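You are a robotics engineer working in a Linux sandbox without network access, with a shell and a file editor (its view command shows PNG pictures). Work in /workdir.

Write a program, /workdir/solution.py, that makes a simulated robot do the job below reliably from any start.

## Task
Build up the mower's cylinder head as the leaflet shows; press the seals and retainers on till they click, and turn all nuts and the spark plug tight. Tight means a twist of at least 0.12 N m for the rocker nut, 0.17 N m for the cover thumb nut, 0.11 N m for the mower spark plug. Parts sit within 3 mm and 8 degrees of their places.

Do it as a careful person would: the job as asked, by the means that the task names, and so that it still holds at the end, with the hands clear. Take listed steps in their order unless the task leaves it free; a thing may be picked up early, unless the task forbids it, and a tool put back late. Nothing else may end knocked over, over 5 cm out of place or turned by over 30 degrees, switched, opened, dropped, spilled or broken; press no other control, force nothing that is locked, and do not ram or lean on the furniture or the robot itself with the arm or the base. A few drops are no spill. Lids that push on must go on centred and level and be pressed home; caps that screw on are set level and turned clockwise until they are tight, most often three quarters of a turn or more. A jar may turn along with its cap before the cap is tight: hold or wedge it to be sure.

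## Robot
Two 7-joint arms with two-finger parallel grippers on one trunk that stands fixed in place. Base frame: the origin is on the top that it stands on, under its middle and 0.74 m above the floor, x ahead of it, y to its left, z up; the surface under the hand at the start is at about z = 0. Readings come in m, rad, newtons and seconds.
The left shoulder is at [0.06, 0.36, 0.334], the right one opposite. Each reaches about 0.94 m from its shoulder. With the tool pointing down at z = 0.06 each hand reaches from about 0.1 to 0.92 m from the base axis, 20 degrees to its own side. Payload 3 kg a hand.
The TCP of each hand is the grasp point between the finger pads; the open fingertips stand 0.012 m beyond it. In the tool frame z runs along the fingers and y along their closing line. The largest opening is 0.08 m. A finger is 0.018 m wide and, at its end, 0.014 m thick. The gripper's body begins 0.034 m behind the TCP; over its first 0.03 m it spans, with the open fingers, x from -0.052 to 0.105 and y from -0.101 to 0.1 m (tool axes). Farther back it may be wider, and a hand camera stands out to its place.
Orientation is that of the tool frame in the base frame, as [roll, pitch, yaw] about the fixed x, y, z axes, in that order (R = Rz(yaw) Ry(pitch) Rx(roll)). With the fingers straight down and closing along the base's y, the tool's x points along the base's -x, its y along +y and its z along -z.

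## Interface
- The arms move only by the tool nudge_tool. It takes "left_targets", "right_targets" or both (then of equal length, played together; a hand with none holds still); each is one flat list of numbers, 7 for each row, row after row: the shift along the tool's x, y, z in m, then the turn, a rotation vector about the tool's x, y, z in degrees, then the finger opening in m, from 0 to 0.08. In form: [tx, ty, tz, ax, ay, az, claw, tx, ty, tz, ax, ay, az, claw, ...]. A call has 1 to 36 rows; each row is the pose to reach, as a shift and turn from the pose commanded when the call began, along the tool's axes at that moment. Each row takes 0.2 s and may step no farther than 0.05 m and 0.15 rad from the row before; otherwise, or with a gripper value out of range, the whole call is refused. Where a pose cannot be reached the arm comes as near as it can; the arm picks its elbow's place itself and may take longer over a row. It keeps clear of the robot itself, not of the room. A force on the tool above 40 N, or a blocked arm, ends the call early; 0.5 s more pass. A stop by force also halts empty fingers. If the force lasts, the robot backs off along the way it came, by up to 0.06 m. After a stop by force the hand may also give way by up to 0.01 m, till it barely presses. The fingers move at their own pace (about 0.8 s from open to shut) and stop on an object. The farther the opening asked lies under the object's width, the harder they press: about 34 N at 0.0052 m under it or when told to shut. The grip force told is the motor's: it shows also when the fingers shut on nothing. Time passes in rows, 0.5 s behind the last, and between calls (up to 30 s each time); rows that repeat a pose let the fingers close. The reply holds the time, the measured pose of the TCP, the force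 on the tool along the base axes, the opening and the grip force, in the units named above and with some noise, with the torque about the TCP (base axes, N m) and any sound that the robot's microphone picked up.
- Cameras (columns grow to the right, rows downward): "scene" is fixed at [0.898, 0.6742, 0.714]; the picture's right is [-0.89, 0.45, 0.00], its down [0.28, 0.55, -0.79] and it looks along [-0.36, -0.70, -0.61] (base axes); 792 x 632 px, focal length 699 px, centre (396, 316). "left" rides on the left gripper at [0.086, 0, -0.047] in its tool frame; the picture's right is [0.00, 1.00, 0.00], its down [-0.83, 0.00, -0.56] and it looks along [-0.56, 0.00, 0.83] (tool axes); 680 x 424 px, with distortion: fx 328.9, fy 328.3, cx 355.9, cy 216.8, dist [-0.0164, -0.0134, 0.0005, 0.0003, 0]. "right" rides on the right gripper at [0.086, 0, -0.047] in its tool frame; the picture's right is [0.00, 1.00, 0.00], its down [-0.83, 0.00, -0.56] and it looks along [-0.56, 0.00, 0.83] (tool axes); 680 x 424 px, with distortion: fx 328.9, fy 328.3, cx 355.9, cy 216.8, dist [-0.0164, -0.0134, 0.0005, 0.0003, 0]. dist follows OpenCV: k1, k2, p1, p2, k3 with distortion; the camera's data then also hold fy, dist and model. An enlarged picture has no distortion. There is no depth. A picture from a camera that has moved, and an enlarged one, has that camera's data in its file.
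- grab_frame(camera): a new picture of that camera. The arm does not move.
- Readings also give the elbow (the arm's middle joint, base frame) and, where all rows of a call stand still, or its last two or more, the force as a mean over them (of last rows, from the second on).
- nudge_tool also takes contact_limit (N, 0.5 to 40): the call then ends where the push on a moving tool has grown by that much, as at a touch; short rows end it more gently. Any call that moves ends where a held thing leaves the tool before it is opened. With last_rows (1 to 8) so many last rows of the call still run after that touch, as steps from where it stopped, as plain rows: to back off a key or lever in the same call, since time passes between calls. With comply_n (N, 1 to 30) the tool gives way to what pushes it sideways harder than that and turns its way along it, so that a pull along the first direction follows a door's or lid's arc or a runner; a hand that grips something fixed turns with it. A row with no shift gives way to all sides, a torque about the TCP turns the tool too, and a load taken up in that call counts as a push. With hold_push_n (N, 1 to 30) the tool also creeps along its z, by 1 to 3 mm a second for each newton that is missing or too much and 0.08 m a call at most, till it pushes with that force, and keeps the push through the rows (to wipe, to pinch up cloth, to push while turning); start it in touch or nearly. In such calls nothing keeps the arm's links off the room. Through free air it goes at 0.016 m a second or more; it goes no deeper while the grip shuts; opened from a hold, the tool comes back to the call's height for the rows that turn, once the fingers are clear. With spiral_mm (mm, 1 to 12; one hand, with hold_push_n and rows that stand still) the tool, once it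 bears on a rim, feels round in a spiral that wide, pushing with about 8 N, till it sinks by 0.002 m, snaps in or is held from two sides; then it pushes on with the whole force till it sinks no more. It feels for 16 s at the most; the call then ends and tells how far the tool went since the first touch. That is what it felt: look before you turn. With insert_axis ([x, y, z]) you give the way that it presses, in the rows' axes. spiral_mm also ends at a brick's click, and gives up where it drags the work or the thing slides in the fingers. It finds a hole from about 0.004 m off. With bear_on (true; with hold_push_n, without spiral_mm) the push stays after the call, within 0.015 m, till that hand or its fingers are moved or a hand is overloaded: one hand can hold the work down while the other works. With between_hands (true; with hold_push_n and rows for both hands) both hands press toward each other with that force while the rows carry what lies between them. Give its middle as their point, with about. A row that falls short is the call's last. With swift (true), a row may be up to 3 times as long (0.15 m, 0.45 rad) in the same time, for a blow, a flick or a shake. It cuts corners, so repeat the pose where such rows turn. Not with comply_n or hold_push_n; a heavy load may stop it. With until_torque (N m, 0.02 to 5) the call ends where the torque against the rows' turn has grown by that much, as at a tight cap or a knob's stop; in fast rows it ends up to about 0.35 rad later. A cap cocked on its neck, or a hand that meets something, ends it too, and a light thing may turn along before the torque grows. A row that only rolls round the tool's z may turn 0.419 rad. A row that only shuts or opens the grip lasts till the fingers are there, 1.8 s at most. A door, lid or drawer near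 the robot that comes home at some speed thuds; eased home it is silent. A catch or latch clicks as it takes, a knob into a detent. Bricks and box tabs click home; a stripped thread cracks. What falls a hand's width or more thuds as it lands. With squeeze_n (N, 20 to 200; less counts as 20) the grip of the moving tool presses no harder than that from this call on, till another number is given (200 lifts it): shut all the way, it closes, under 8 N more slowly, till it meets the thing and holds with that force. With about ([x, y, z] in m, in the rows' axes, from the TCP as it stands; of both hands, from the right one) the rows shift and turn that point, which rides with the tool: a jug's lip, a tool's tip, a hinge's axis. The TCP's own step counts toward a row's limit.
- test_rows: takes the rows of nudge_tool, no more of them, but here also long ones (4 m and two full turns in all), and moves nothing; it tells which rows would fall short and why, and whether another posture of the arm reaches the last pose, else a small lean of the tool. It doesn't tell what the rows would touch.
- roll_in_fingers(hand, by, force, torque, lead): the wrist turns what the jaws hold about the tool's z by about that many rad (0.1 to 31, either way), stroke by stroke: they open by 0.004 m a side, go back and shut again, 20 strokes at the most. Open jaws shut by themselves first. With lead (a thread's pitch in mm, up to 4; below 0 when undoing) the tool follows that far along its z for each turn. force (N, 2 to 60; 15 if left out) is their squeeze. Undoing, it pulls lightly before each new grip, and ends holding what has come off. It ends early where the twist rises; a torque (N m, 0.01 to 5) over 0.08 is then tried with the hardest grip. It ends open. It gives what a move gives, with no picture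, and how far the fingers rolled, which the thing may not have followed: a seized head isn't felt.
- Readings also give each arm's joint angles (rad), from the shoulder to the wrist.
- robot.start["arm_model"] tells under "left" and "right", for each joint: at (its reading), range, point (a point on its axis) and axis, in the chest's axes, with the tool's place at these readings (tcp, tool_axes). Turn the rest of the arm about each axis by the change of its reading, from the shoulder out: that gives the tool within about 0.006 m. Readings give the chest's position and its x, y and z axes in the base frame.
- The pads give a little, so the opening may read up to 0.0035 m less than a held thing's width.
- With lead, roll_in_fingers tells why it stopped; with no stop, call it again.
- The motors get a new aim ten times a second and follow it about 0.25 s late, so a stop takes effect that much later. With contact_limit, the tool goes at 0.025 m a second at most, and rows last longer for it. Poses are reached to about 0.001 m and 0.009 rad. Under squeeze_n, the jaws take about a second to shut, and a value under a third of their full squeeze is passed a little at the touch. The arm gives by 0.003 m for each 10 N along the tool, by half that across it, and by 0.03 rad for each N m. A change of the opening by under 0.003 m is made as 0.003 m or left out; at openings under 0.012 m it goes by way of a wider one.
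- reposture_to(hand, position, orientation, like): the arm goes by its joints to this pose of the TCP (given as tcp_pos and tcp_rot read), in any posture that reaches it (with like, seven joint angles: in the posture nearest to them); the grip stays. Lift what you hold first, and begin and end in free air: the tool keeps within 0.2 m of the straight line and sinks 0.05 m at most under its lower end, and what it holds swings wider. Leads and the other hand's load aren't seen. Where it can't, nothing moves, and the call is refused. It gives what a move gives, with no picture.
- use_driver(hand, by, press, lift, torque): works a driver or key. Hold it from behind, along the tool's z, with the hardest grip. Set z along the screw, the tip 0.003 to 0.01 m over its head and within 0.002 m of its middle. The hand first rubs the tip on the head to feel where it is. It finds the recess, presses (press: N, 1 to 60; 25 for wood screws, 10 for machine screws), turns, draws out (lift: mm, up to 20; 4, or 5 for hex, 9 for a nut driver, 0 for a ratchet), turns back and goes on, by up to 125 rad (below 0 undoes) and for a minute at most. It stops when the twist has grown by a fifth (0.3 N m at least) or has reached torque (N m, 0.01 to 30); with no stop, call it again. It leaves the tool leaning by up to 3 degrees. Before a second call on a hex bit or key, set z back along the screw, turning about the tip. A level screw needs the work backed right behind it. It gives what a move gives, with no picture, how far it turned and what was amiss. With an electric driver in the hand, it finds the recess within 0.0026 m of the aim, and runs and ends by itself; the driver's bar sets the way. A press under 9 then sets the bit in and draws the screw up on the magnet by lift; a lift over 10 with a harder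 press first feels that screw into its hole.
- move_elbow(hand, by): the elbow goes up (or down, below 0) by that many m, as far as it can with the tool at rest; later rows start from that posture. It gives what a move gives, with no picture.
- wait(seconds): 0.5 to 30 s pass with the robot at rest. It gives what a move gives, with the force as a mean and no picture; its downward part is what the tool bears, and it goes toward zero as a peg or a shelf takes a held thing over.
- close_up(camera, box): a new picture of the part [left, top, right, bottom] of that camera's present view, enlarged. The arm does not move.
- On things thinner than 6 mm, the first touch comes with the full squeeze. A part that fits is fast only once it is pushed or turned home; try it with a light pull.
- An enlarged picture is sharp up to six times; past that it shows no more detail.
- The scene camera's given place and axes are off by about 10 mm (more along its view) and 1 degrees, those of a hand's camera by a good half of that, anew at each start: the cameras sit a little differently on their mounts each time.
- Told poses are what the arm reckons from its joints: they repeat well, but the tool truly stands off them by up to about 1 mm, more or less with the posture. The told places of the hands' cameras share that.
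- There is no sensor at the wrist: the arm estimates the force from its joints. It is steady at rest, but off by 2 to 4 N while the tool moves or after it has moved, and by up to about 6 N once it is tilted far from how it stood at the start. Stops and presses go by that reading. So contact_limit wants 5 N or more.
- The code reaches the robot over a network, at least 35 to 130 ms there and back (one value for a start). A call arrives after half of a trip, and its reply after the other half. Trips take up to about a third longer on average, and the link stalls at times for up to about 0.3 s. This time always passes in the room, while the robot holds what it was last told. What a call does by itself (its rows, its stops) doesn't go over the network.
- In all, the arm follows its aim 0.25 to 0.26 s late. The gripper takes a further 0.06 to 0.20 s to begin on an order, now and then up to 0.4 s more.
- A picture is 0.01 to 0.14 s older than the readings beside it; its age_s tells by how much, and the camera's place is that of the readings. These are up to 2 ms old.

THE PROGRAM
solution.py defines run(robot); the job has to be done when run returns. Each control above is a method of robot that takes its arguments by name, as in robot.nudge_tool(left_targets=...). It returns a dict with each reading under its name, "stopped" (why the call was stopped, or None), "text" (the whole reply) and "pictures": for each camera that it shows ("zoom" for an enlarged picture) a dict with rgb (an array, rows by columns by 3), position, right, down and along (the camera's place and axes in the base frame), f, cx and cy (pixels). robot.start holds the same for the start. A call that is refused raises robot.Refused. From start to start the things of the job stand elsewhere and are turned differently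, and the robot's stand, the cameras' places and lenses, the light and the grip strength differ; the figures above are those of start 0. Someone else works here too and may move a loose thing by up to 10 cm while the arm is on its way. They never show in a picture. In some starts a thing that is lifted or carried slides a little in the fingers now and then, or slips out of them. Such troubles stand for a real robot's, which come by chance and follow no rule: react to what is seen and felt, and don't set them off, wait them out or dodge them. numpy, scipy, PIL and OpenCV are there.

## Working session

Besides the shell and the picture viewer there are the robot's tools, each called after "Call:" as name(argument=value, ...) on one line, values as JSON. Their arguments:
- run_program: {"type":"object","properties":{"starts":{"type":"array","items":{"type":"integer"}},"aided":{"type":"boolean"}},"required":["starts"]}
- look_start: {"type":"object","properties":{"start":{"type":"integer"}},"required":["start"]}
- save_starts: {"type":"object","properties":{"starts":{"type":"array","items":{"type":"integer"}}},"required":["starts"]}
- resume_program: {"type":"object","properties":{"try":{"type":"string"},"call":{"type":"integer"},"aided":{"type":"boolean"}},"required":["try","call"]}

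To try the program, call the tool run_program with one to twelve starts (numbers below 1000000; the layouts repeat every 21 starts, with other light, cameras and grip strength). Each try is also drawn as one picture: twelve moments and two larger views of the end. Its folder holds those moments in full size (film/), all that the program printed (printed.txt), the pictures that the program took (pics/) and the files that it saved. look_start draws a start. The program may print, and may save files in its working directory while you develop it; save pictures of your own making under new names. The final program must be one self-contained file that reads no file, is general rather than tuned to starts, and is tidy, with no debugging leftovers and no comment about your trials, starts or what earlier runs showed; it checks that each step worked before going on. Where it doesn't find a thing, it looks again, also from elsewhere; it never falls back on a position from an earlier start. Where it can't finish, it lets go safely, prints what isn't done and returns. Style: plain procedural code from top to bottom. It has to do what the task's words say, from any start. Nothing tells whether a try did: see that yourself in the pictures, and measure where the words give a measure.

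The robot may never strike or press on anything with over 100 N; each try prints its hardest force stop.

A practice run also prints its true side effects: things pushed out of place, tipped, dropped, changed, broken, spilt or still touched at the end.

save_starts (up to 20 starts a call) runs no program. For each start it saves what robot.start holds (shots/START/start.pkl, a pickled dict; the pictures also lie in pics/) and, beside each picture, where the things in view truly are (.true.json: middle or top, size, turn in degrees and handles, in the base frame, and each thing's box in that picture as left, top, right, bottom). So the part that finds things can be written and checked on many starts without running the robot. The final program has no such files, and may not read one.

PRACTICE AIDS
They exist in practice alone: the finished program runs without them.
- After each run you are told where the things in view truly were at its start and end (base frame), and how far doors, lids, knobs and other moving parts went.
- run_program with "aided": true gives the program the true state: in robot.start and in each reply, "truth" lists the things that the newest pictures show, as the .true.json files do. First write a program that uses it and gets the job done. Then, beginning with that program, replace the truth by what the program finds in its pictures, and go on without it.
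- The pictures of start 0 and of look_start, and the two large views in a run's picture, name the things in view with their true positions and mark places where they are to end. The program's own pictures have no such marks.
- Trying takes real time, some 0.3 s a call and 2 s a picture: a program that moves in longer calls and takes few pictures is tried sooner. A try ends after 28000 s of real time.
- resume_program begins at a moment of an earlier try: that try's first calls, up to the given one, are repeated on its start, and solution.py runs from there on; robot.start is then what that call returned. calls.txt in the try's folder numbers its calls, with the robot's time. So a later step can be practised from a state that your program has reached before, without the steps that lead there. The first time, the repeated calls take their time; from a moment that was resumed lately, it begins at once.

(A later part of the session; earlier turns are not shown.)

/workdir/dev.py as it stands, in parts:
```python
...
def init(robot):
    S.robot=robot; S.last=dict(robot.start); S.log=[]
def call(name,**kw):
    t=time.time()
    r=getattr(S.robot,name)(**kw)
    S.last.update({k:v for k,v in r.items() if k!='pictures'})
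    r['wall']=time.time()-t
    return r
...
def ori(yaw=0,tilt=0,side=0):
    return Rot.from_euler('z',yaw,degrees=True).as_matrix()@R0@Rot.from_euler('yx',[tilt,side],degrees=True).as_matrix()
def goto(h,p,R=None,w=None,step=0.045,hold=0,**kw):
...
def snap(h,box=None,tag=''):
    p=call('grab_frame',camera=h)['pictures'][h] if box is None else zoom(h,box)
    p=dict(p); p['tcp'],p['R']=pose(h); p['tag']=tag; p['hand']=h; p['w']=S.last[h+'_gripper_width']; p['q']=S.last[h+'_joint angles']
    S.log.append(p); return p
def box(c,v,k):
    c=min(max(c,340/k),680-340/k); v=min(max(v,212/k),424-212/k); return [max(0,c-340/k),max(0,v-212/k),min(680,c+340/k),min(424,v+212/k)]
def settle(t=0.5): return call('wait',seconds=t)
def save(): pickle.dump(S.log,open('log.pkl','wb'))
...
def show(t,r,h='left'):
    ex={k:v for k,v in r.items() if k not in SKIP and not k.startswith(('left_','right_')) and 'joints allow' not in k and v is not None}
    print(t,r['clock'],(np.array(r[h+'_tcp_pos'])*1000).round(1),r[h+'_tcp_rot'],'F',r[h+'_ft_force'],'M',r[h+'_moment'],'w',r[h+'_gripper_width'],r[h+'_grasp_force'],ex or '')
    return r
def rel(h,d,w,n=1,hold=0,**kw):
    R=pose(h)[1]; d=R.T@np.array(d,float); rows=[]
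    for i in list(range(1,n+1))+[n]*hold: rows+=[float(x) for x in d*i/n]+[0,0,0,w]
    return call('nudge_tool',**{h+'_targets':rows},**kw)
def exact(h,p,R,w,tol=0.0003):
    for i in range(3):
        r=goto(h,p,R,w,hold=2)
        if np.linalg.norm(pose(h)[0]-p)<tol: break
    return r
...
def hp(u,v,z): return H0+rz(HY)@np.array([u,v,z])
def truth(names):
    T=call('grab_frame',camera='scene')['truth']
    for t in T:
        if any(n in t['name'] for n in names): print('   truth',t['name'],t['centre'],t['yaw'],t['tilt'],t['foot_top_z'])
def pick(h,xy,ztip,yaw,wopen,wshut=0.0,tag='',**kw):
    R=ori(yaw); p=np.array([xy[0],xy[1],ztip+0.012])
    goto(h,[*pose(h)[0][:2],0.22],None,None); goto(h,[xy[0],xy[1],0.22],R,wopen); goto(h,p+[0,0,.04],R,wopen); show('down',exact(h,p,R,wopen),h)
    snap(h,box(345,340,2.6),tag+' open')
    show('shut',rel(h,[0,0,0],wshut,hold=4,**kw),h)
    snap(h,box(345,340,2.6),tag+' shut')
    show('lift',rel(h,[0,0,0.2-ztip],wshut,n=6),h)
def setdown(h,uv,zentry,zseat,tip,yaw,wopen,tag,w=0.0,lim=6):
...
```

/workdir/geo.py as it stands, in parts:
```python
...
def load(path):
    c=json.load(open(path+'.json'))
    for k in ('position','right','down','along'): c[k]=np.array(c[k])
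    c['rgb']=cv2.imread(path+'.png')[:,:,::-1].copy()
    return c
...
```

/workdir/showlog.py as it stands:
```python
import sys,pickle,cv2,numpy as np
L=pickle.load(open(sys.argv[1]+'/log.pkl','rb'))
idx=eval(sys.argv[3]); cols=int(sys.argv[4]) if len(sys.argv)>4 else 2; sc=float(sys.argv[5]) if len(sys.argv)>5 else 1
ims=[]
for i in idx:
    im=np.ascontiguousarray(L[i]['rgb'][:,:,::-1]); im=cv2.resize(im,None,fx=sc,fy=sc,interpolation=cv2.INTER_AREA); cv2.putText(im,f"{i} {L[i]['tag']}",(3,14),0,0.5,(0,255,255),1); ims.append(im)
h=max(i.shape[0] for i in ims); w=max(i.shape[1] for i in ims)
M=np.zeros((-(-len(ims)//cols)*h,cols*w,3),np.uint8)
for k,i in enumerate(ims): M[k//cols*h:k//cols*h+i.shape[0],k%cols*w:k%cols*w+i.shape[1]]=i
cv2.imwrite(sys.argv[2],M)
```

```bash
cd /workdir; cat runs/011_start0/printed.txt | cut -c1-700 | grep -v "0.365, 0.206\|0.621, 0.295" | head -80; python3 showlog.py runs/011_start0 pics/a.png "range(5)" 3 0.75; tail -3 runs/011_start0/calls.txt
```

```text
w 348.6 [416.8 -86.2 161.3] [3.134, -0.005, -3.131] F [-1.6, -0.7, -0.2] M [0.25, -0.18, 0.05] w 0.0164 33.6 {'stops so far': '2, the hardest at 40 N'}
roll 388.2 [415.  -86.1 159.6] [-3.126, 0.004, 0.012] F [-1.6, -0.3, 0.5] M [0.14, -0.18, 0.08] w 0.0276 0.1 {'stops so far': '2, the hardest at 40 N', 'fingers rolled': 12.566, 'strokes': 5}
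61.24696946144104
clock: 388.2
left_tcp_pos: [0.415, -0.0861, 0.1596]
left_tcp_rot: [-3.126, 0.004, 0.012]
left_ft_force: [-1.6, -0.3, 0.5]
left_mean force: [-1.61, -0.16, 0.59]
left_moment: [0.14, -0.18, 0.08]
left_gripper_width: 0.0276
left_grasp_force: 0.1
left_joint angles: [0.106, 0.452, 0.813, 2.112, -0.476, 0.784, -1.906]
left_elbow: [0.241, 0.2799, 0.594]
right_tcp_pos: [0.5672, -0.3845, 0.3667]
right_tcp_rot: [-3.14, 0.001, -3.14]
right_ft_force: [-1.2, -0.7, 1.7]
right_mean force: [-1.22, -0.72, 1.67]
right_moment: [-0.04, -0.27, 0.02]
right_gripper_width: 0.0801
right_grasp_force: 0.1
right_joint angles: [-0.061, -0.145, 0.012, 2.147, 0.0, 1.138, -0.051]
right_elbow: [0.096, -0.361, 0.6591]
chest position: [0.0, 0.0001, 0.3341]
chest axes: [[1.0, 0.0, 0.0], [0.0, 1.0, 0.0], [0.0, 0.0, 1.0]]
stops so far: 2, the hardest at 40 N
fingers rolled: 12.566
strokes: 5
   truth rocker arm [0.413, -0.087, 0.134] 90.0 0 [0.124, 0.143]
   truth rocker nut [0.415, -0.086, 0.15] 109.0 0 [0.143, 0.158]
roll 437.7 [414.7 -86.7 158.2] [-3.119, 0.002, 0.012] F [-1.6, 0.1, -0.3] M [0.06, -0.13, 0.18] w 0.0276 0.0 {'stops so far': '2, the hardest at 40 N', 'fingers rolled': 12.566, 'strokes': 6}
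86.8724856376648
   truth rocker arm [0.413, -0.087, 0.134] 90.0 0 [0.124, 0.143]
   truth rocker nut [0.415, -0.086, 0.148] 109.0 0 [0.141, 0.156]
roll 487.3 [414.8 -86.3 157. ] [-3.11, 0.011, 0.011] F [-2.5, 0.3, -2.6] M [0.17, -0.39, 0.1] w 0.0269 0.1 {'stops so far': '2, the hardest at 40 N', 'fingers rolled': 12.566, 'strokes': 6}
110.56863403320312
   truth rocker arm [0.413, -0.087, 0.133] 90.0 0 [0.124, 0.143]
   truth rocker nut [0.415, -0.086, 0.146] 172.0 0 [0.139, 0.154]
roll 541.4 [414.2 -86.6 161. ] [-3.098, 0.01, 0.01] F [-0.7, -0.3, -0.3] M [0.26, -0.15, 0.11] w 0.028 0.0 {'stops so far': '2, the hardest at 40 N', 'fingers rolled': 12.566, 'strokes': 6}
91.63690423965454
   truth rocker arm [0.413, -0.086, 0.133] 89.0 0 [0.124, 0.143]
   truth rocker nut [0.415, -0.086, 0.146] 170.0 0 [0.139, 0.154]
roll 596.0 [415.3 -87.1 163.8] [-3.094, 0.014, 0.011] F [-2.2, -1.8, -0.2] M [0.42, -0.37, 0.14] w 0.0276 0.1 {'stops so far': '2, the hardest at 40 N', 'fingers rolled': 12.566, 'strokes': 6}
87.15126299858093
   truth rocker arm [0.413, -0.086, 0.133] 89.0 0 [0.124, 0.143]
   truth rocker nut [0.415, -0.086, 0.146] 168.0 0 [0.139, 0.154]
285 596.0 s roll_in_fingers
286 596.1 s grab_frame
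287 596.2 s close_up
```

```bash
cd /workdir; python3 -c "
import pickle,numpy as np
s=pickle.load(open('shots/0/start.pkl','rb'))
print(s.keys())
m=s['arm_model']
for h in m:
    print(h); 
    v=m[h]
    if isinstance(v,dict):
        for k in v: print('  ',k,v[k])
    else: print(v)
"
cat > solution.py <<'E'
import sys; sys.path.insert(0,'/workdir')
from dev import *
def turn(h,deg,w,n=1,hold=0,dz=0,**kw):
    rows=[]
    for i in list(range(1,n+1))+[n]*hold: rows+=[0,0,dz*i/n,0,0,deg*i/n,w]
    return call('nudge_tool',**{h+'_targets':[float(x) for x in rows]},**kw)
def nut():
    T=call('grab_frame',camera='left')['truth']
    return [(t['yaw'],t['foot_top_z'][0]) for t in T if t['name']=='rocker nut' and t['centre'][2]>.1]
def sh(t,r,x=''):
    print(t,r['clock'],'yaw %.1f'%np.degrees(r['left_tcp_rot'][2]),'q7',r['left_joint angles'][6],'F',r['left_ft_force'],'M',r['left_moment'],'w',r['left_gripper_width'],r.get('heard',''),(r['stopped'] or '')[:70],x,'wall %.1f'%r['wall'])
def run(robot):
    init(robot)
    h='left'
    try:
        settle()
        p=hp(0,-.026,.054+.004+.012)
        show('level',exact(h,p,ori(-170),0.03))
        sh('back',turn(h,-150,.03,n=7))
        show('level',exact(h,p,ori(-20),0.03))
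        for i in range(3): sh('free+',turn(h,4,.03,n=1,hold=2))
        sh('rest',settle(1))
        sh('free+fast',turn(h,40,.03,n=2,hold=2))
        for i in range(3): sh('free-',turn(h,-4,.03,n=1,hold=2))
        sh('rest',settle(1))
        sh('free-fast',turn(h,-40,.03,n=2,hold=2))
        sh('free+',turn(h,5,.03,n=1,hold=2),nut())
        sh('shut',turn(h,0,0,n=3,squeeze_n=200),nut())
        for i in range(12): sh('turn',turn(h,5,0,n=1,hold=2),nut())
        sh('rest',settle(1))
        sh('open',turn(h,0,.03,n=3),nut())
    finally: save()
E
```

```text
dict_keys(['stopped', 'text', 'clock', 'left_tcp_pos', 'left_tcp_rot', 'left_ft_force', 'left_moment', 'left_gripper_width', 'left_grasp_force', 'left_joint angles', 'left_elbow', 'right_tcp_pos', 'right_tcp_rot', 'right_ft_force', 'right_moment', 'right_gripper_width', 'right_grasp_force', 'right_joint angles', 'right_elbow', 'chest position', 'chest axes', 'pictures', 'arm_model'])
left
   at [0.37036, 0.18466, 0.07261, 1.76034, -0.01414, 1.19677, 0.44663]
   range [[-2.86234, 2.86234], [-1.72788, 1.72788], [-2.86234, 2.86234], [0.10472, 3.03687], [-2.86234, 2.86234], [-0.57596, 3.12414], [-3.64774, 2.07694]]
   point [[0.06, 0.36, 0.0], [0.06, 0.36, 0.0], [0.1141, 0.339, 0.3107], [0.1873, 0.3042, 0.2956], [0.5374, 0.1377, 0.2322], [0.5374, 0.1377, 0.2322], [0.6168, 0.0997, 0.1252]]
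   axis [[0.0, 0.0, -1.0], [0.3619, 0.9322, 0.0], [-0.1712, 0.0664, -0.983], [0.4274, 0.904, -0.0133], [-0.8396, 0.4023, 0.365], [0.4321, 0.9018, -0.0001], [-0.0003, 0.0002, 1.0]]
   slides [False, False, False, False, False, False, False]
   tcp [0.6168, 0.0996, 0.0252]
   tool_axes [[-1.0, 0.0003, -0.0003], [0.0003, 1.0, -0.0002], [0.0003, -0.0002, -1.0]]
right
   at [-0.06196, -0.14504, 0.01344, 2.14571, 0.0007, 1.13883, -0.05044]
   range [[-2.86234, 2.86234], [-1.72788, 1.72788], [-2.86234, 2.86234], [0.10472, 3.03687], [-2.86234, 2.86234], [-0.57596, 3.12414], [-3.64774, 2.07694]]
   point [[0.06, -0.36, 0.0], [0.06, -0.36, 0.0], [0.0144, -0.3572, 0.3127], [0.0959, -0.3611, 0.3246], [0.4789, -0.3799, 0.2396], [0.4789, -0.3799, 0.2396], [0.567, -0.3844, 0.1328]]
   axis [[0.0, 0.0, 1.0], [0.0619, 0.9981, 0.0], [-0.1443, 0.009, 0.9895], [0.0486, 0.9988, -0.002], [0.9079, -0.045, -0.4167], [0.0489, 0.9988, -0.0013], [0.002, -0.0014, -1.0]]
   slides [False, False, False, False, False, False, False]
   tcp [0.5672, -0.3845, 0.0328]
   tool_axes [[-1.0, -0.0016, -0.002], [-0.0016, 1.0, -0.0014], [0.002, -0.0014, -1.0]]
```

Call:
resume_program(try="011_start0", call=287, aided=true)

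```text
start 0: the program ran to its end; ended at 640 s after 49 calls; force stops 0; side effects: head rocker0 is still touched; picture: runs/012_start0/film.png
truly, at the start (base frame, m): valve spring middle [0.571, 0.022, 0.015], turned 83.0 degrees; pushrod middle [0.403, 0.285, 0.055], turned 108.0 degrees; rocker arm middle [0.619, 0.23, 0.01], turned 62.0 degrees; valve spring middle [0.453, 0.072, 0.015], turned 70.0 degrees; pushrod middle [0.39, 0.324, 0.055], turned 108.0 degrees; rocker arm middle [0.621, 0.295, 0.01], turned 77.0 degrees; guide plate middle [0.642, -0.02, 0.01], turned 99.0 degrees; cork gasket middle [0.311, -0.337, 0.018], turned 101.0 degrees; rocker cover middle [0.598, -0.407, 0.049], turned 104.0 degrees; stem seal middle [0.66, 0.133, 0.006], turned 95.0 degrees; spring retainer middle [0.377, 0.154, 0.005], turned 66.0 degrees; rocker nut middle [0.365, 0.206, 0.008], turned 77.0 degrees; cover thumb nut middle [0.66, -0.236, 0.016], turned 109.0 degrees; stem seal middle [0.671, 0.066, 0.006], turned 78.0 degrees; spring retainer middle [0.515, 0.083, 0.005], turned 119.0 degrees; rocker nut middle [0.482, 0.183, 0.008], turned 67.0 degrees
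truly, at the end (base frame, m): valve spring middle [0.386, -0.034, 0.1], turned 83.0 degrees; pushrod middle [0.44, -0.086, 0.082], turned 121.0 degrees; rocker arm middle [0.413, -0.086, 0.133], turned 88.0 degrees; valve spring middle [0.386, -0.086, 0.1], turned 160.0 degrees; pushrod middle [0.438, -0.034, 0.082], turned 121.0 degrees; rocker arm middle [0.621, 0.295, 0.01], turned 77.0 degrees; guide plate middle [0.427, -0.06, 0.095], turned 90.0 degrees; cork gasket middle [0.311, -0.337, 0.018], turned 101.0 degrees; rocker cover middle [0.598, -0.407, 0.049], turned 104.0 degrees; stem seal middle [0.385, -0.034, 0.097], turned 96.0 degrees; spring retainer middle [0.385, -0.086, 0.118], turned 144.0 degrees; rocker nut middle [0.365, 0.206, 0.008], turned 77.0 degrees; cover thumb nut middle [0.66, -0.236, 0.016], turned 109.0 degrees; stem seal middle [0.385, -0.086, 0.097], turned 75.0 degrees; spring retainer middle [0.385, -0.034, 0.118], turned -144.0 degrees; rocker nut middle [0.415, -0.086, 0.146], turned 143.0 degrees
all 1.4
free+ 610.0 yaw 148.1 q7 0.461 F [-2.3, 0.3, -0.9] M [0.08, -0.29, 0.16] w 0.0308    wall 1.3
rest 611.6 yaw 148.1 q7 0.461 F [-2.3, 0.3, -0.8] M [0.08, -0.3, 0.16] w 0.0308    wall 1.5
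free+fast 613.0 yaw 108.0 q7 -0.201 F [-2.2, 0.6, 1.6] M [-0.09, -0.29, 0.06] w 0.0308    wall 2.2
free- 614.2 yaw 112.2 q7 -0.134 F [-1.6, 0.1, -0.5] M [0.15, -0.21, 0.1] w 0.0308    wall 2.6
free- 615.4 yaw 116.2 q7 -0.068 F [-2.5, 0.2, 0.1] M [0.13, -0.35, 0.13] w 0.0308    wall 2.4
free- 616.5 yaw 120.0 q7 -0.005 F [-1.8, 0.4, -0.3] M [0.15, -0.22, 0.02] w 0.0308    wall 1.9
rest 618.1 yaw 120.0 q7 -0.005 F [-1.8, 0.4, -0.3] M [0.15, -0.22, -0.01] w 0.0308    wall 2.4
free-fast 619.5 yaw 160.1 q7 0.649 F [-1.1, -0.5, -2.2] M [0.2, -0.15, -0.05] w 0.0308    wall 2.2
free+ 620.6 yaw 155.0 q7 0.567 F [-1.3, 0.0, -1.1] M [0.09, -0.21, 0.08] w 0.0308   [(174.0, 0.139)] wall 1.3
shut 622.1 yaw 155.0 q7 0.567 F [-1.3, 0.3, -1.0] M [0.07, -0.16, 0.07] w 0.0171   [(174.0, 0.139)] wall 2.4
turn 623.4 yaw 150.1 q7 0.485 F [-1.8, -0.3, -1.0] M [0.19, -0.29, 0.14] w 0.0171   [(174.0, 0.139)] wall 2.6
turn 624.7 yaw 145.1 q7 0.405 F [-1.0, -0.6, -0.3] M [0.27, -0.13, 0.09] w 0.0168   [(174.0, 0.139)] wall 2.7
turn 625.9 yaw 140.1 q7 0.325 F [-1.2, 0.1, 0.5] M [0.29, -0.1, 0.39] w 0.0164   [(174.0, 0.139)] wall 2.7
turn 627.2 yaw 135.3 q7 0.246 F [-2.3, 0.7, 1.2] M [0.05, -0.25, 0.16] w 0.0164   [(173.0, 0.139)] wall 3.1
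turn 628.5 yaw 130.3 q7 0.162 F [-2.8, -2.4, 0.7] M [0.07, -0.24, 0.21] w 0.0164   [(169.0, 0.139)] wall 2.7
turn 629.7 yaw 125.4 q7 0.08 F [-2.4, -1.9, 0.2] M [0.13, -0.05, 0.28] w 0.0164   [(166.0, 0.139)] wall 3.2
turn 631.0 yaw 120.3 q7 -0.003 F [-2.3, -1.5, 0.2] M [0.07, -0.07, 0.29] w 0.0168   [(166.0, 0.139)] wall 2.6
turn 632.2 yaw 115.3 q7 -0.079 F [-3.7, 0.7, 0.9] M [0.1, -0.12, 0.2] w 0.0171   [(162.0, 0.139)] wall 3.0
turn 633.5 yaw 110.2 q7 -0.159 F [-1.5, -3.5, -0.5] M [0.29, -0.14, 0.12] w 0.0171   [(157.0, 0.139)] wall 3.6
turn 634.8 yaw 105.3 q7 -0.239 F [-2.4, -2.8, -1.7] M [0.01, -0.15, 0.25] w 0.0171   [(152.0, 0.139)] wall 3.2
turn 636.0 yaw 99.9 q7 -0.326 F [-5.0, -1.0, 0.3] M [0.23, -0.27, 0.14] w 0.0171   [(147.0, 0.139)] wall 3.0
turn 637.3 yaw 95.2 q7 -0.401 F [-6.3, -0.3, 1.4] M [0.11, -0.32, 0.23] w 0.0171   [(142.0, 0.139)] wall 3.4
rest 639.0 yaw 95.2 q7 -0.401 F [-6.4, -0.4, 1.2] M [0.11, -0.32, 0.22] w 0.0171    wall 4.5
open 640.4 yaw 95.1 q7 -0.412 F [-1.9, -1.4, 1.0] M [0.33, -0.31, 0.05] w 0.0301   [(143.0, 0.139)] wall 2.8
```

```bash
cd /workdir; cat runs/012_start0/printed.txt | cut -c1-220 | head -80; tail -3 runs/012_start0/calls.txt
```

```text
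level 601.0 [415.8 -86.3 155.9] [-3.138, 0.002, 0.171] F [-2.4, -0.8, -2.0] M [0.19, -0.45, 0.06] w 0.0308 0.0 {'stops so far': '2, the hardest at 40 N'}
back 603.0 yaw 160.2 q7 0.651 F [-1.3, 0.0, -1.1] M [0.24, -0.23, 0.1] w 0.0308    wall 2.9
level 606.5 [416.2 -87.1 154.4] [-3.138, 0.0, 2.789] F [-2.0, -0.3, -1.2] M [0.07, -0.25, 0.15] w 0.0308 0.0 {'stops so far': '2, the hardest at 40 N'}
free+ 607.7 yaw 156.2 q7 0.595 F [-2.7, -0.7, 0.1] M [0.23, -0.36, 0.17] w 0.0308    wall 1.3
free+ 608.9 yaw 152.2 q7 0.527 F [-1.5, 0.4, -0.8] M [0.06, -0.05, 0.1] w 0.0308    wall 1.4
free+ 610.0 yaw 148.1 q7 0.461 F [-2.3, 0.3, -0.9] M [0.08, -0.29, 0.16] w 0.0308    wall 1.3
rest 611.6 yaw 148.1 q7 0.461 F [-2.3, 0.3, -0.8] M [0.08, -0.3, 0.16] w 0.0308    wall 1.5
free+fast 613.0 yaw 108.0 q7 -0.201 F [-2.2, 0.6, 1.6] M [-0.09, -0.29, 0.06] w 0.0308    wall 2.2
free- 614.2 yaw 112.2 q7 -0.134 F [-1.6, 0.1, -0.5] M [0.15, -0.21, 0.1] w 0.0308    wall 2.6
free- 615.4 yaw 116.2 q7 -0.068 F [-2.5, 0.2, 0.1] M [0.13, -0.35, 0.13] w 0.0308    wall 2.4
free- 616.5 yaw 120.0 q7 -0.005 F [-1.8, 0.4, -0.3] M [0.15, -0.22, 0.02] w 0.0308    wall 1.9
rest 618.1 yaw 120.0 q7 -0.005 F [-1.8, 0.4, -0.3] M [0.15, -0.22, -0.01] w 0.0308    wall 2.4
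free-fast 619.5 yaw 160.1 q7 0.649 F [-1.1, -0.5, -2.2] M [0.2, -0.15, -0.05] w 0.0308    wall 2.2
free+ 620.6 yaw 155.0 q7 0.567 F [-1.3, 0.0, -1.1] M [0.09, -0.21, 0.08] w 0.0308   [(174.0, 0.139)] wall 1.3
shut 622.1 yaw 155.0 q7 0.567 F [-1.3, 0.3, -1.0] M [0.07, -0.16, 0.07] w 0.0171   [(174.0, 0.139)] wall 2.4
turn 623.4 yaw 150.1 q7 0.485 F [-1.8, -0.3, -1.0] M [0.19, -0.29, 0.14] w 0.0171   [(174.0, 0.139)] wall 2.6
turn 624.7 yaw 145.1 q7 0.405 F [-1.0, -0.6, -0.3] M [0.27, -0.13, 0.09] w 0.0168   [(174.0, 0.139)] wall 2.7
turn 625.9 yaw 140.1 q7 0.325 F [-1.2, 0.1, 0.5] M [0.29, -0.1, 0.39] w 0.0164   [(174.0, 0.139)] wall 2.7
turn 627.2 yaw 135.3 q7 0.246 F [-2.3, 0.7, 1.2] M [0.05, -0.25, 0.16] w 0.0164   [(173.0, 0.139)] wall 3.1
turn 628.5 yaw 130.3 q7 0.162 F [-2.8, -2.4, 0.7] M [0.07, -0.24, 0.21] w 0.0164   [(169.0, 0.139)] wall 2.7
turn 629.7 yaw 125.4 q7 0.08 F [-2.4, -1.9, 0.2] M [0.13, -0.05, 0.28] w 0.0164   [(166.0, 0.139)] wall 3.2
turn 631.0 yaw 120.3 q7 -0.003 F [-2.3, -1.5, 0.2] M [0.07, -0.07, 0.29] w 0.0168   [(166.0, 0.139)] wall 2.6
turn 632.2 yaw 115.3 q7 -0.079 F [-3.7, 0.7, 0.9] M [0.1, -0.12, 0.2] w 0.0171   [(162.0, 0.139)] wall 3.0
turn 633.5 yaw 110.2 q7 -0.159 F [-1.5, -3.5, -0.5] M [0.29, -0.14, 0.12] w 0.0171   [(157.0, 0.139)] wall 3.6
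turn 634.8 yaw 105.3 q7 -0.239 F [-2.4, -2.8, -1.7] M [0.01, -0.15, 0.25] w 0.0171   [(152.0, 0.139)] wall 3.2
turn 636.0 yaw 99.9 q7 -0.326 F [-5.0, -1.0, 0.3] M [0.23, -0.27, 0.14] w 0.0171   [(147.0, 0.139)] wall 3.0
turn 637.3 yaw 95.2 q7 -0.401 F [-6.3, -0.3, 1.4] M [0.11, -0.32, 0.23] w 0.0171   [(142.0, 0.139)] wall 3.4
rest 639.0 yaw 95.2 q7 -0.401 F [-6.4, -0.4, 1.2] M [0.11, -0.32, 0.22] w 0.0171    wall 4.5
open 640.4 yaw 95.1 q7 -0.412 F [-1.9, -1.4, 1.0] M [0.33, -0.31, 0.05] w 0.0301   [(143.0, 0.139)] wall 2.8
334 639.0 s wait
335 640.4 s nudge_tool
336 640.4 s grab_frame
```

```bash
cd /workdir; cat >> dev.py <<'E'
def turn(h,deg,w,n=1,hold=0,dz=0,pre=0,**kw):
    rows=[]
    for i in [0]*pre+list(range(1,n+1))+[n]*hold: rows+=[0,0,dz*i/n,0,0,deg*i/n,w]
    return call('nudge_tool',**{h+'_targets':[float(x) for x in rows]},**kw)
def tr(name,h='left',zmin=.06):
    T=call('grab_frame',camera=h)['truth']
    return [(t['yaw'],t['foot_top_z'][0]) for t in T if name in t['name'] and t['centre'][2]>zmin]
def sh(t,r,x='',h='left'):
    print(t,r['clock'],(np.array(r[h+'_tcp_pos'])*1000).round(1),'yaw %.1f'%((np.degrees(r[h+'_tcp_rot'][2]))%360-180),'q7',r[h+'_joint angles'][6],'F',r[h+'_ft_force'],'M',r[h+'_moment'],'w',r[h+'_gripper_width'],r.get('heard',''),(r['stopped'] or '')[:70],x,'wall %.1f'%r['wall'],flush=True)
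    return r
E
cat > solution.py <<'E'
import sys; sys.path.insert(0,'/workdir')
from dev import *
def run(robot):
    init(robot)
    h='left'
    try:
        settle()
        p=hp(0,-.026,.054+.004+.012)
        exact(h,p,ori(-170),0.03)
        sh('back',turn(h,-200,.03,n=9))
        sh('level',exact(h,p,ori(30),0.03))
        for lim in (.08,.12,.16):
            for n in (3,12):
                sh(f'free until {lim} {n}',turn(h,60,.03,n=n,until_torque=lim))
                goto(h,p,ori(30),.03)
        M=[turn(h,4,.03)['left_moment'][2] for i in range(16)]; print('free',M,np.mean(M))
        exact(h,p,ori(30),.03)
        sh('shut',turn(h,0,0,n=3,squeeze_n=200),tr('rocker nut'))
        for i in range(14):
            M=[turn(h,4,0) for i in range(4)]; sh('turn',M[-1],([m['left_moment'][2] for m in M],[m.get('heard') for m in M if m.get('heard')],tr('rocker nut')))
        sh('open',turn(h,0,.03,n=3),tr('rocker nut'))
        rel(h,[0,0,.07],.03,n=3); turn(h,-194,.03,n=9)
        pick(h,(.6215+.002*np.cos(np.radians(-13)),.2945),0.005,-13,0.034,tag='rocker')
        setdown(h,(0,.026),.061,.040,.0043,0,.030,'rocker'); rel(h,[0,0,.07],.030,n=3)
        truth(['rocker arm'])
        pick(h,(.3655,.2058),0.005,-45,0.034,tag='nut')
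        setdown(h,(0,.026),.061,.058,.0043,45,0,'nut')
        print(tr('rocker nut'))
        for k in range(9):
            try: sh('stroke',turn(h,288,0,n=12,dz=.0008),tr('rocker nut'))
            except Exception as e: print(e); sh('stroke',turn(h,288,0,n=12),tr('rocker nut'))
            rows=[0,0,0,0,0,0,.026]+[x for i in range(1,13) for x in (0,0,0,0,0,-24*i,.026)]+[0,0,0,0,0,-288,0]
            sh('back',call('nudge_tool',left_targets=[float(x) for x in rows]))
        sh('open',turn(h,0,.03,n=3),tr('rocker nut'))
        rel(h,[0,0,.09],.03,n=3); snap(h,None,'end')
    finally: save()
E
```

```text
(no output)
```

Call:
resume_program(try="011_start0", call=287, aided=true)

```text
start 0: the program ran to its end; ended at 824 s after 185 calls; force stops 0; side effects: none; picture: runs/013_start0/film.png
truly, at the start (base frame, m): valve spring middle [0.571, 0.022, 0.015], turned 83.0 degrees; pushrod middle [0.403, 0.285, 0.055], turned 108.0 degrees; rocker arm middle [0.619, 0.23, 0.01], turned 62.0 degrees; valve spring middle [0.453, 0.072, 0.015], turned 70.0 degrees; pushrod middle [0.39, 0.324, 0.055], turned 108.0 degrees; rocker arm middle [0.621, 0.295, 0.01], turned 77.0 degrees; guide plate middle [0.642, -0.02, 0.01], turned 99.0 degrees; cork gasket middle [0.311, -0.337, 0.018], turned 101.0 degrees; rocker cover middle [0.598, -0.407, 0.049], turned 104.0 degrees; stem seal middle [0.66, 0.133, 0.006], turned 95.0 degrees; spring retainer middle [0.377, 0.154, 0.005], turned 66.0 degrees; rocker nut middle [0.365, 0.206, 0.008], turned 77.0 degrees; cover thumb nut middle [0.66, -0.236, 0.016], turned 109.0 degrees; stem seal middle [0.671, 0.066, 0.006], turned 78.0 degrees; spring retainer middle [0.515, 0.083, 0.005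], turned 119.0 degrees; rocker nut middle [0.482, 0.183, 0.008], turned 67.0 degrees
truly, at the end (base frame, m): valve spring middle [0.386, -0.034, 0.1], turned 83.0 degrees; pushrod middle [0.44, -0.086, 0.082], turned 121.0 degrees; rocker arm middle [0.413, -0.086, 0.133], turned 88.0 degrees; valve spring middle [0.386, -0.086, 0.1], turned 160.0 degrees; pushrod middle [0.439, -0.034, 0.082], turned 121.0 degrees; rocker arm middle [0.413, -0.034, 0.133], turned 91.0 degrees; guide plate middle [0.427, -0.06, 0.095], turned 90.0 degrees; cork gasket middle [0.311, -0.337, 0.018], turned 101.0 degrees; rocker cover middle [0.598, -0.407, 0.049], turned 104.0 degrees; spring retainer middle [0.385, -0.086, 0.118], turned 144.0 degrees; rocker nut middle [0.415, -0.034, 0.146], turned -134.0 degrees; cover thumb nut middle [0.66, -0.236, 0.016], turned 109.0 degrees; spring retainer middle [0.385, -0.034, 0.118], turned -144.0 degrees; rocker nut middle [0.415, -0.086, 0.146], turned 160.0 degrees; cover thumb nut middle [0.584, -0.139, 0.016], turned 64.0 degrees; mower spark plug middle [0.373, 0.375, 0.06], turned 108.0 degrees
5), (160.0, 0.139)]
stroke 755.3 [414.9 -34.  161.8] yaw 116.9 q7 -2.784 F [-5.3, 1.4, -1.6] M [0.24, -0.12, 0.24] w 0.0164   [(-133.0, 0.144), (160.0, 0.139)] wall 7.3
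back 760.0 [416.  -33.1 161.6] yaw 45.3 q7 1.772 F [-2.9, 1.4, 0.4] M [0.28, -0.22, 0.17] w 0.0164    wall 7.1
stroke 763.0 [414.5 -33.1 160.7] yaw 116.7 q7 -2.786 F [-7.4, 2.3, 0.0] M [0.39, -0.3, 0.04] w 0.0164   [(-63.0, 0.143), (160.0, 0.139)] wall 7.9
back 767.6 [415.2 -33.6 160.8] yaw 45.3 q7 1.761 F [-3.4, 1.8, 0.1] M [0.15, -0.12, 0.16] w 0.0164    wall 6.4
stroke 770.8 [414.8 -33.6 160.2] yaw 116.6 q7 -2.796 F [-6.1, 1.8, 0.8] M [0.15, -0.26, 0.28] w 0.0164   [(9.0, 0.142), (160.0, 0.139)] wall 7.4
back 775.5 [415.6 -33.6 160.2] yaw 45.4 q7 1.756 F [-3.0, 0.2, 0.8] M [0.25, -0.1, 0.18] w 0.0164    wall 6.1
stroke 778.5 [414.6 -33.5 159.6] yaw 117.0 q7 -2.787 F [-5.3, 2.9, 0.0] M [0.12, -0.31, 0.15] w 0.0164   [(81.0, 0.141), (160.0, 0.139)] wall 8.1
back 782.9 [415.7 -33.7 158.9] yaw 45.1 q7 1.758 F [-3.6, 1.4, -0.3] M [0.21, -0.26, 0.16] w 0.0164    wall 6.0
stroke 785.9 [414.6 -33.4 158.5] yaw 116.7 q7 -2.801 F [-5.8, -0.3, -0.4] M [0.34, -0.31, 0.13] w 0.0164   [(153.0, 0.141), (160.0, 0.139)] wall 8.8
back 790.6 [415.6 -33.4 158.6] yaw 45.2 q7 1.758 F [-5.0, 0.8, -0.5] M [0.23, -0.33, 0.15] w 0.0164    wall 7.6
stroke 793.6 [414.7 -33.4 158.1] yaw 116.8 q7 -2.803 F [-5.1, 2.4, -1.2] M [0.14, -0.25, 0.18] w 0.0164   [(-135.0, 0.14), (160.0, 0.139)] wall 10.3
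back 798.2 [415.3 -33.6 157.2] yaw 45.2 q7 1.759 F [-2.8, 0.5, -1.0] M [0.14, -0.24, 0.25] w 0.0164    wall 7.1
stroke 801.2 [414.8 -33.6 157. ] yaw 117.0 q7 -2.803 F [-5.9, 1.1, -1.8] M [0.11, -0.21, 0.16] w 0.0164   [(-63.0, 0.139), (160.0, 0.139)] wall 9.2
back 806.1 [415.7 -33.5 156.5] yaw 45.1 q7 1.761 F [-4.4, 0.8, -1.0] M [0.33, -0.26, 0.17] w 0.0164    wall 8.5
stroke 809.1 [415.1 -34.3 157.3] yaw 116.9 q7 -2.806 F [-3.8, -1.8, 1.0] M [0.12, -0.25, 0.06] w 0.0164   [(-136.0, 0.139), (160.0, 0.139)] wall 7.3
back 813.4 [416.  -33.2 156.1] yaw 45.3 q7 1.754 F [-2.0, 1.1, -0.4] M [0.06, -0.11, 0.16] w 0.0164    wall 6.5
stroke 816.4 [415.1 -34.1 156.3] yaw 116.9 q7 -2.813 F [-6.9, -0.7, 3.4] M [0.35, -0.35, 0.15] w 0.0164   [(-136.0, 0.139), (160.0, 0.139)] wall 7.8
back 821.3 [415.6 -33.8 155.3] yaw 45.4 q7 1.759 F [-3.1, -0.8, -1.1] M [0.23, -0.27, 0.16] w 0.0164    wall 8.5
open 822.7 [416.3 -34.  155.4] yaw 45.4 q7 1.759 F [-1.9, -1.0, -1.4] M [0.25, -0.2, 0.22] w 0.0297   [(-134.0, 0.139), (160.0, 0.139)] wall 1.8
```

```bash
cd /workdir; cat runs/013_start0/printed.txt | cut -c1-240 | head -90; tail -3 runs/013_start0/calls.txt
```

```text
back 603.4 [416.2 -85.9 156.3] yaw 30.7 q7 1.487 F [-1.6, 0.2, -1.0] M [0.06, -0.18, -0.04] w 0.0308    wall 3.0
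level 606.9 [416.3 -85.8 155.9] yaw 29.9 q7 1.482 F [-2.9, 0.2, -1.5] M [0.02, -0.41, 0.1] w 0.0308    wall 1.3
free until 0.08 3 608.7 [416.6 -85.6 155.2] yaw -29.9 q7 0.483 F [-1.1, -0.5, -0.6] M [0.23, -0.04, 0.13] w 0.0308  stopped in row 3 (left hand): the torque grew by the amount asked; the  wall 2.1
free until 0.08 12 614.0 [416.  -86.7 155.8] yaw -22.4 q7 0.611 F [-2.2, -0.7, -0.8] M [0.2, -0.34, -0.02] w 0.0308  stopped in row 11 (left hand): the torque grew by the amount asked; th  wall 3.4
free until 0.12 3 617.4 [416.5 -85.8 155.5] yaw -30.3 q7 0.48 F [-2.1, 1.1, -0.6] M [-0.11, -0.32, 0.08] w 0.0308    wall 1.4
free until 0.12 12 623.6 [415.4 -86.2 155.3] yaw -29.4 q7 0.503 F [-2.0, -0.4, -0.7] M [0.2, -0.21, 0.19] w 0.0308  stopped in row 12 (left hand): the torque grew by the amount asked; th  wall 4.2
free until 0.16 3 627.0 [415.8 -86.2 155.4] yaw -30.1 q7 0.487 F [-2.7, -0.2, 0.1] M [0.18, -0.3, 0.16] w 0.0308    wall 1.2
free until 0.16 12 632.4 [415.9 -86.3 155.5] yaw -29.6 q7 0.494 F [-1.9, -0.2, -1.0] M [0.08, -0.28, 0.2] w 0.0308    wall 3.6
free [0.06, 0.08, 0.14, 0.15, 0.08, 0.13, 0.17, 0.09, 0.01, 0.24, -0.07, 0.14, 0.14, 0.13, 0.01, 0.17] 0.10437500000000001
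shut 653.4 [415.3 -86.  155.5] yaw 30.2 q7 1.487 F [-0.5, -1.5, -0.8] M [0.23, -0.24, 0.19] w 0.0164   [(168.0, 0.139)] wall 2.1
turn 656.6 [415.4 -86.  155.5] yaw 14.5 q7 1.225 F [-1.0, -0.9, -1.6] M [0.21, -0.21, 0.28] w 0.0168   ([0.13, 0.27, 0.45, 0.28], [], [(165.0, 0.139)]) wall 1.6
turn 659.9 [415.5 -86.1 155.5] yaw -1.6 q7 0.96 F [-1.8, -0.8, -1.2] M [0.21, -0.1, 0.11] w 0.0171   ([0.18, 0.34, 0.12, 0.11], [], [(165.0, 0.139)]) wall 1.4
turn 663.1 [415.6 -86.3 155.5] yaw -17.4 q7 0.7 F [-1.8, -0.4, -1.3] M [0.11, -0.15, 0.27] w 0.0164   ([0.17, 0.13, 0.14, 0.27], [], [(164.0, 0.139)]) wall 1.5
turn 666.3 [415.7 -86.6 155.7] yaw -33.7 q7 0.435 F [-2.0, -2.3, -0.4] M [0.02, -0.32, 0.25] w 0.0171   ([0.53, 0.34, 0.19, 0.25], [], [(164.0, 0.139)]) wall 1.4
turn 669.6 [415.  -86.1 155.6] yaw -49.6 q7 0.168 F [-3.5, -4.1, -0.6] M [0.25, -0.23, 0.15] w 0.0164   ([0.16, 0.06, 0.11, 0.15], [], [(163.0, 0.139)]) wall 1.6
turn 672.8 [415.1 -86.2 155.6] yaw -65.5 q7 -0.093 F [-3.3, -3.5, -1.3] M [0.14, -0.19, 0.32] w 0.0171   ([0.23, 0.25, 0.24, 0.32], [], [(163.0, 0.139)]) wall 1.8
turn 676.1 [415.  -86.3 155.6] yaw -81.9 q7 -0.361 F [-3.9, -2.7, -1.0] M [0.12, -0.23, 0.15] w 0.0168   ([0.26, 0.36, 0.07, 0.15], [], [(163.0, 0.139)]) wall 1.8
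turn 679.5 [414.8 -86.2 155.8] yaw -97.4 q7 -0.614 F [-4.1, -2.9, -0.3] M [0.18, -0.26, 0.39] w 0.0168   ([0.09, 0.24, 0.33, 0.39], [], [(162.0, 0.139)]) wall 1.6
turn 682.7 [415.  -85.8 155.8] yaw -113.8 q7 -0.883 F [-1.4, -1.8, -0.8] M [0.27, -0.29, 0.25] w 0.0171   ([0.21, 0.1, 0.2, 0.25], [], [(162.0, 0.139)]) wall 1.6
turn 686.0 [415.1 -85.9 155.9] yaw -129.5 q7 -1.136 F [-2.9, -1.4, -1.6] M [0.2, -0.42, 0.26] w 0.0164   ([-0.04, 0.02, 0.25, 0.26], [], [(162.0, 0.139)]) wall 2.4
turn 689.1 [415.3 -85.9 155.9] yaw -145.6 q7 -1.396 F [-2.4, -0.5, -0.3] M [0.24, -0.21, 0.21] w 0.0171   ([0.16, 0.27, 0.18, 0.21], [], [(161.0, 0.139)]) wall 1.8
turn 692.3 [415.4 -85.8 155.9] yaw -161.6 q7 -1.651 F [-2.3, -2.2, -0.3] M [0.35, -0.25, 0.13] w 0.0164   ([0.15, 0.03, 0.04, 0.13], [], [(161.0, 0.139)]) wall 2.2
turn 695.5 [415.7 -85.9 155.9] yaw -177.6 q7 -1.904 F [-2.6, 0.0, 0.5] M [0.24, -0.36, 0.29] w 0.0171   ([0.32, 0.3, 0.27, 0.29], [], [(160.0, 0.139)]) wall 2.1
turn 698.8 [415.4 -86.  155.9] yaw 166.1 q7 -2.166 F [-2.3, -4.1, -1.2] M [0.26, -0.2, 0.02] w 0.0164   ([0.23, 0.14, 0.08, 0.02], [], [(160.0, 0.139)]) wall 2.7
open 700.5 [415.6 -85.7 155.7] yaw 166.1 q7 -2.166 F [-2.0, -1.4, -0.5] M [0.19, -0.21, 0.1] w 0.0297   [(160.0, 0.139)] wall 2.3
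down 713.9 [623.2 293.7  16.6] [3.136, 0.005, 2.92] F [-0.8, -0.9, -0.3] M [0.15, -0.13, 0.08] w 0.0336 0.0 {'stops so far': '2, the hardest at 40 N'}
shut 716.0 [623.2 293.8  16.6] [3.136, 0.005, 2.912] F [-0.6, -0.9, 0.0] M [0.21, -0.09, 0.23] w 0.0206 33.8 {'stops so far': '2, the hardest at 40 N'}
lift 718.0 [623.3 294.3 211.7] [3.136, 0.004, 2.912] F [-1.3, -0.3, -0.9] M [0.14, -0.22, 0.14] w 0.0206 34.1 {'stops so far': '2, the hardest at 40 N'}
hover 724.9 [416.  -34.5 166.4] [3.141, 0.002, -3.141] F [-2.7, -0.5, 0.0] M [0.07, -0.34, 0.1] w 0.0206 34.3 {'stops so far': '2, the hardest at 40 N'}
desc 726.4 [416.1 -34.5 155.6] [3.141, 0.002, -3.141] F [-2.1, -1.5, -2.4] M [0.33, -0.23, 0.03] w 0.0206 33.6 {'stopped': "stopped in row 4 (left hand): the force on the tool changed by as much as was asked; the commanded pose now lies on 
   bottom at 53.8
spiral 729.3 [415.  -34.5 140.3] [-3.14, 0.005, 3.138] F [-1.8, -0.7, 0.8] M [0.19, -0.26, 0.25] w 0.0206 34.4 {'stopped': 'stopped in row 3 (left hand): it sank and bears again, or is held from two sides; the commanded pose is now the meas
   bottom at 38.5
open 730.7 [415.  -34.5 140.2] [-3.138, 0.005, 3.14] F [-1.6, -0.6, 0.3] M [0.19, -0.28, 0.24] w 0.0297 0.1 {'stops so far': '2, the hardest at 40 N'}
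   truth rocker arm [0.413, -0.086, 0.133] 88.0 0 [0.124, 0.143]
   truth rocker arm [0.413, -0.035, 0.134] 90.0 1 [0.124, 0.143]
down 740.1 [365.1 205.5  18. ] [3.138, -0.005, 2.353] F [-1.7, -0.3, -0.3] M [0.17, -0.19, 0.16] w 0.0339 0.0 {'stops so far': '2, the hardest at 40 N'}
shut 742.2 [365.1 205.6  17.9] [3.138, -0.005, 2.353] F [-1.5, -0.1, -0.4] M [0.15, -0.19, 0.15] w 0.0171 34.3 {'stops so far': '2, the hardest at 40 N'}
lift 744.1 [365.  206.6 212.7] [3.138, -0.007, 2.353] F [-0.5, -0.2, -2.9] M [0.19, -0.04, 0.04] w 0.0171 33.6 {'stops so far': '2, the hardest at 40 N'}
hover 750.9 [416.  -33.5 166.8] [3.136, 0.0, -2.354] F [-2.2, -0.5, -1.3] M [0.21, -0.26, 0.08] w 0.0171 33.7 {'stops so far': '2, the hardest at 40 N'}
desc 752.1 [415.4 -33.7 162.3] [3.14, 0.0, -2.354] F [-1.7, 0.1, 0.8] M [0.17, -0.22, 0.23] w 0.0168 34.7 {'stopped': "stopped in row 2 (left hand): the force on the tool changed by as much as was asked; the commanded pose now lies on the r
   bottom at 60.5
[(161.0, 0.145), (160.0, 0.139)]
stroke 755.3 [414.9 -34.  161.8] yaw 116.9 q7 -2.784 F [-5.3, 1.4, -1.6] M [0.24, -0.12, 0.24] w 0.0164   [(-133.0, 0.144), (160.0, 0.139)] wall 7.3
back 760.0 [416.  -33.1 161.6] yaw 45.3 q7 1.772 F [-2.9, 1.4, 0.4] M [0.28, -0.22, 0.17] w 0.0164    wall 7.1
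stroke 763.0 [414.5 -33.1 160.7] yaw 116.7 q7 -2.786 F [-7.4, 2.3, 0.0] M [0.39, -0.3, 0.04] w 0.0164   [(-63.0, 0.143), (160.0, 0.139)] wall 7.9
back 767.6 [415.2 -33.6 160.8] yaw 45.3 q7 1.761 F [-3.4, 1.8, 0.1] M [0.15, -0.12, 0.16] w 0.0164    wall 6.4
stroke 770.8 [414.8 -33.6 160.2] yaw 116.6 q7 -2.796 F [-6.1, 1.8, 0.8] M [0.15, -0.26, 0.28] w 0.0164   [(9.0, 0.142), (160.0, 0.139)] wall 7.4
back 775.5 [415.6 -33.6 160.2] yaw 45.4 q7 1.756 F [-3.0, 0.2, 0.8] M [0.25, -0.1, 0.18] w 0.0164    wall 6.1
stroke 778.5 [414.6 -33.5 159.6] yaw 117.0 q7 -2.787 F [-5.3, 2.9, 0.0] M [0.12, -0.31, 0.15] w 0.0164   [(81.0, 0.141), (160.0, 0.139)] wall 8.1
back 782.9 [415.7 -33.7 158.9] yaw 45.1 q7 1.758 F [-3.6, 1.4, -0.3] M [0.21, -0.26, 0.16] w 0.0164    wall 6.0
stroke 785.9 [414.6 -33.4 158.5] yaw 116.7 q7 -2.801 F [-5.8, -0.3, -0.4] M [0.34, -0.31, 0.13] w 0.0164   [(153.0, 0.141), (160.0, 0.139)] wall 8.8
back 790.6 [415.6 -33.4 158.6] yaw 45.2 q7 1.758 F [-5.0, 0.8, -0.5] M [0.23, -0.33, 0.15] w 0.0164    wall 7.6
stroke 793.6 [414.7 -33.4 158.1] yaw 116.8 q7 -2.803 F [-5.1, 2.4, -1.2] M [0.14, -0.25, 0.18] w 0.0164   [(-135.0, 0.14), (160.0, 0.139)] wall 10.3
back 798.2 [415.3 -33.6 157.2] yaw 45.2 q7 1.759 F [-2.8, 0.5, -1.0] M [0.14, -0.24, 0.25] w 0.0164    wall 7.1
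stroke 801.2 [414.8 -33.6 157. ] yaw 117.0 q7 -2.803 F [-5.9, 1.1, -1.8] M [0.11, -0.21, 0.16] w 0.0164   [(-63.0, 0.139), (160.0, 0.139)] wall 9.2
back 806.1 [415.7 -33.5 156.5] yaw 45.1 q7 1.761 F [-4.4, 0.8, -1.0] M [0.33, -0.26, 0.17] w 0.0164    wall 8.5
stroke 809.1 [415.1 -34.3 157.3] yaw 116.9 q7 -2.806 F [-3.8, -1.8, 1.0] M [0.12, -0.25, 0.06] w 0.0164   [(-136.0, 0.139), (160.0, 0.139)] wall 7.3
back 813.4 [416.  -33.2 156.1] yaw 45.3 q7 1.754 F [-2.0, 1.1, -0.4] M [0.06, -0.11, 0.16] w 0.0164    wall 6.5
stroke 816.4 [415.1 -34.1 156.3] yaw 116.9 q7 -2.813 F [-6.9, -0.7, 3.4] M [0.35, -0.35, 0.15] w 0.0164   [(-136.0, 0.139), (160.0, 0.139)] wall 7.8
back 821.3 [415.6 -33.8 155.3] yaw 45.4 q7 1.759 F [-3.1, -0.8, -1.1] M [0.23, -0.27, 0.16] w 0.0164    wall 8.5
open 822.7 [416.3 -34.  155.4] yaw 45.4 q7 1.759 F [-1.9, -1.0, -1.4] M [0.25, -0.2, 0.22] w 0.0297   [(-134.0, 0.139), (160.0, 0.139)] wall 1.8
470 822.8 s grab_frame
471 824.0 s nudge_tool
472 824.0 s grab_frame
```

```bash
cd /workdir; cat > solution.py <<'E'
import sys; sys.path.insert(0,'/workdir')
from dev import *
def run(robot):
    init(robot)
    h='left'
    def steps(tag,n,d):
        for i in range(n):
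            M=[turn(h,d,0) for i in range(2)]; sh(tag,M[-1],([m['left_moment'][2] for m in M],[m.get('heard') for m in M if m.get('heard')],tr('rocker')))
    try:
        settle()
        p=hp(0,-.026,.0605+.012)
        exact(h,p,ori(-170),0.03)
        turn(h,-200,.03,n=9)
        exact(h,p,ori(30),0.03)
        sh('shut',turn(h,0,0,n=3,squeeze_n=200),tr('rocker'))
        steps('fwd',7,4)
        steps('rev',8,-4)
        steps('fwd',10,4)
        sh('open',turn(h,0,.03,n=3),tr('rocker'))
        exact(h,hp(0,-.026,.0565+.012),ori(-25),0.03)
        sh('shut',turn(h,0,0,n=3),tr('rocker'))
        steps('low',12,5)
        snap(h,box(345,340,2.6),'low')
        sh('open',turn(h,0,.03,n=3),tr('rocker'))
        exact(h,p,ori(-145),0.03)
        sh('shut',turn(h,0,0,n=3),tr('rocker'))
        steps('fwd',5,4)
        steps('rev',10,-4)
    finally: save()
E
```

```text
(no output)
```

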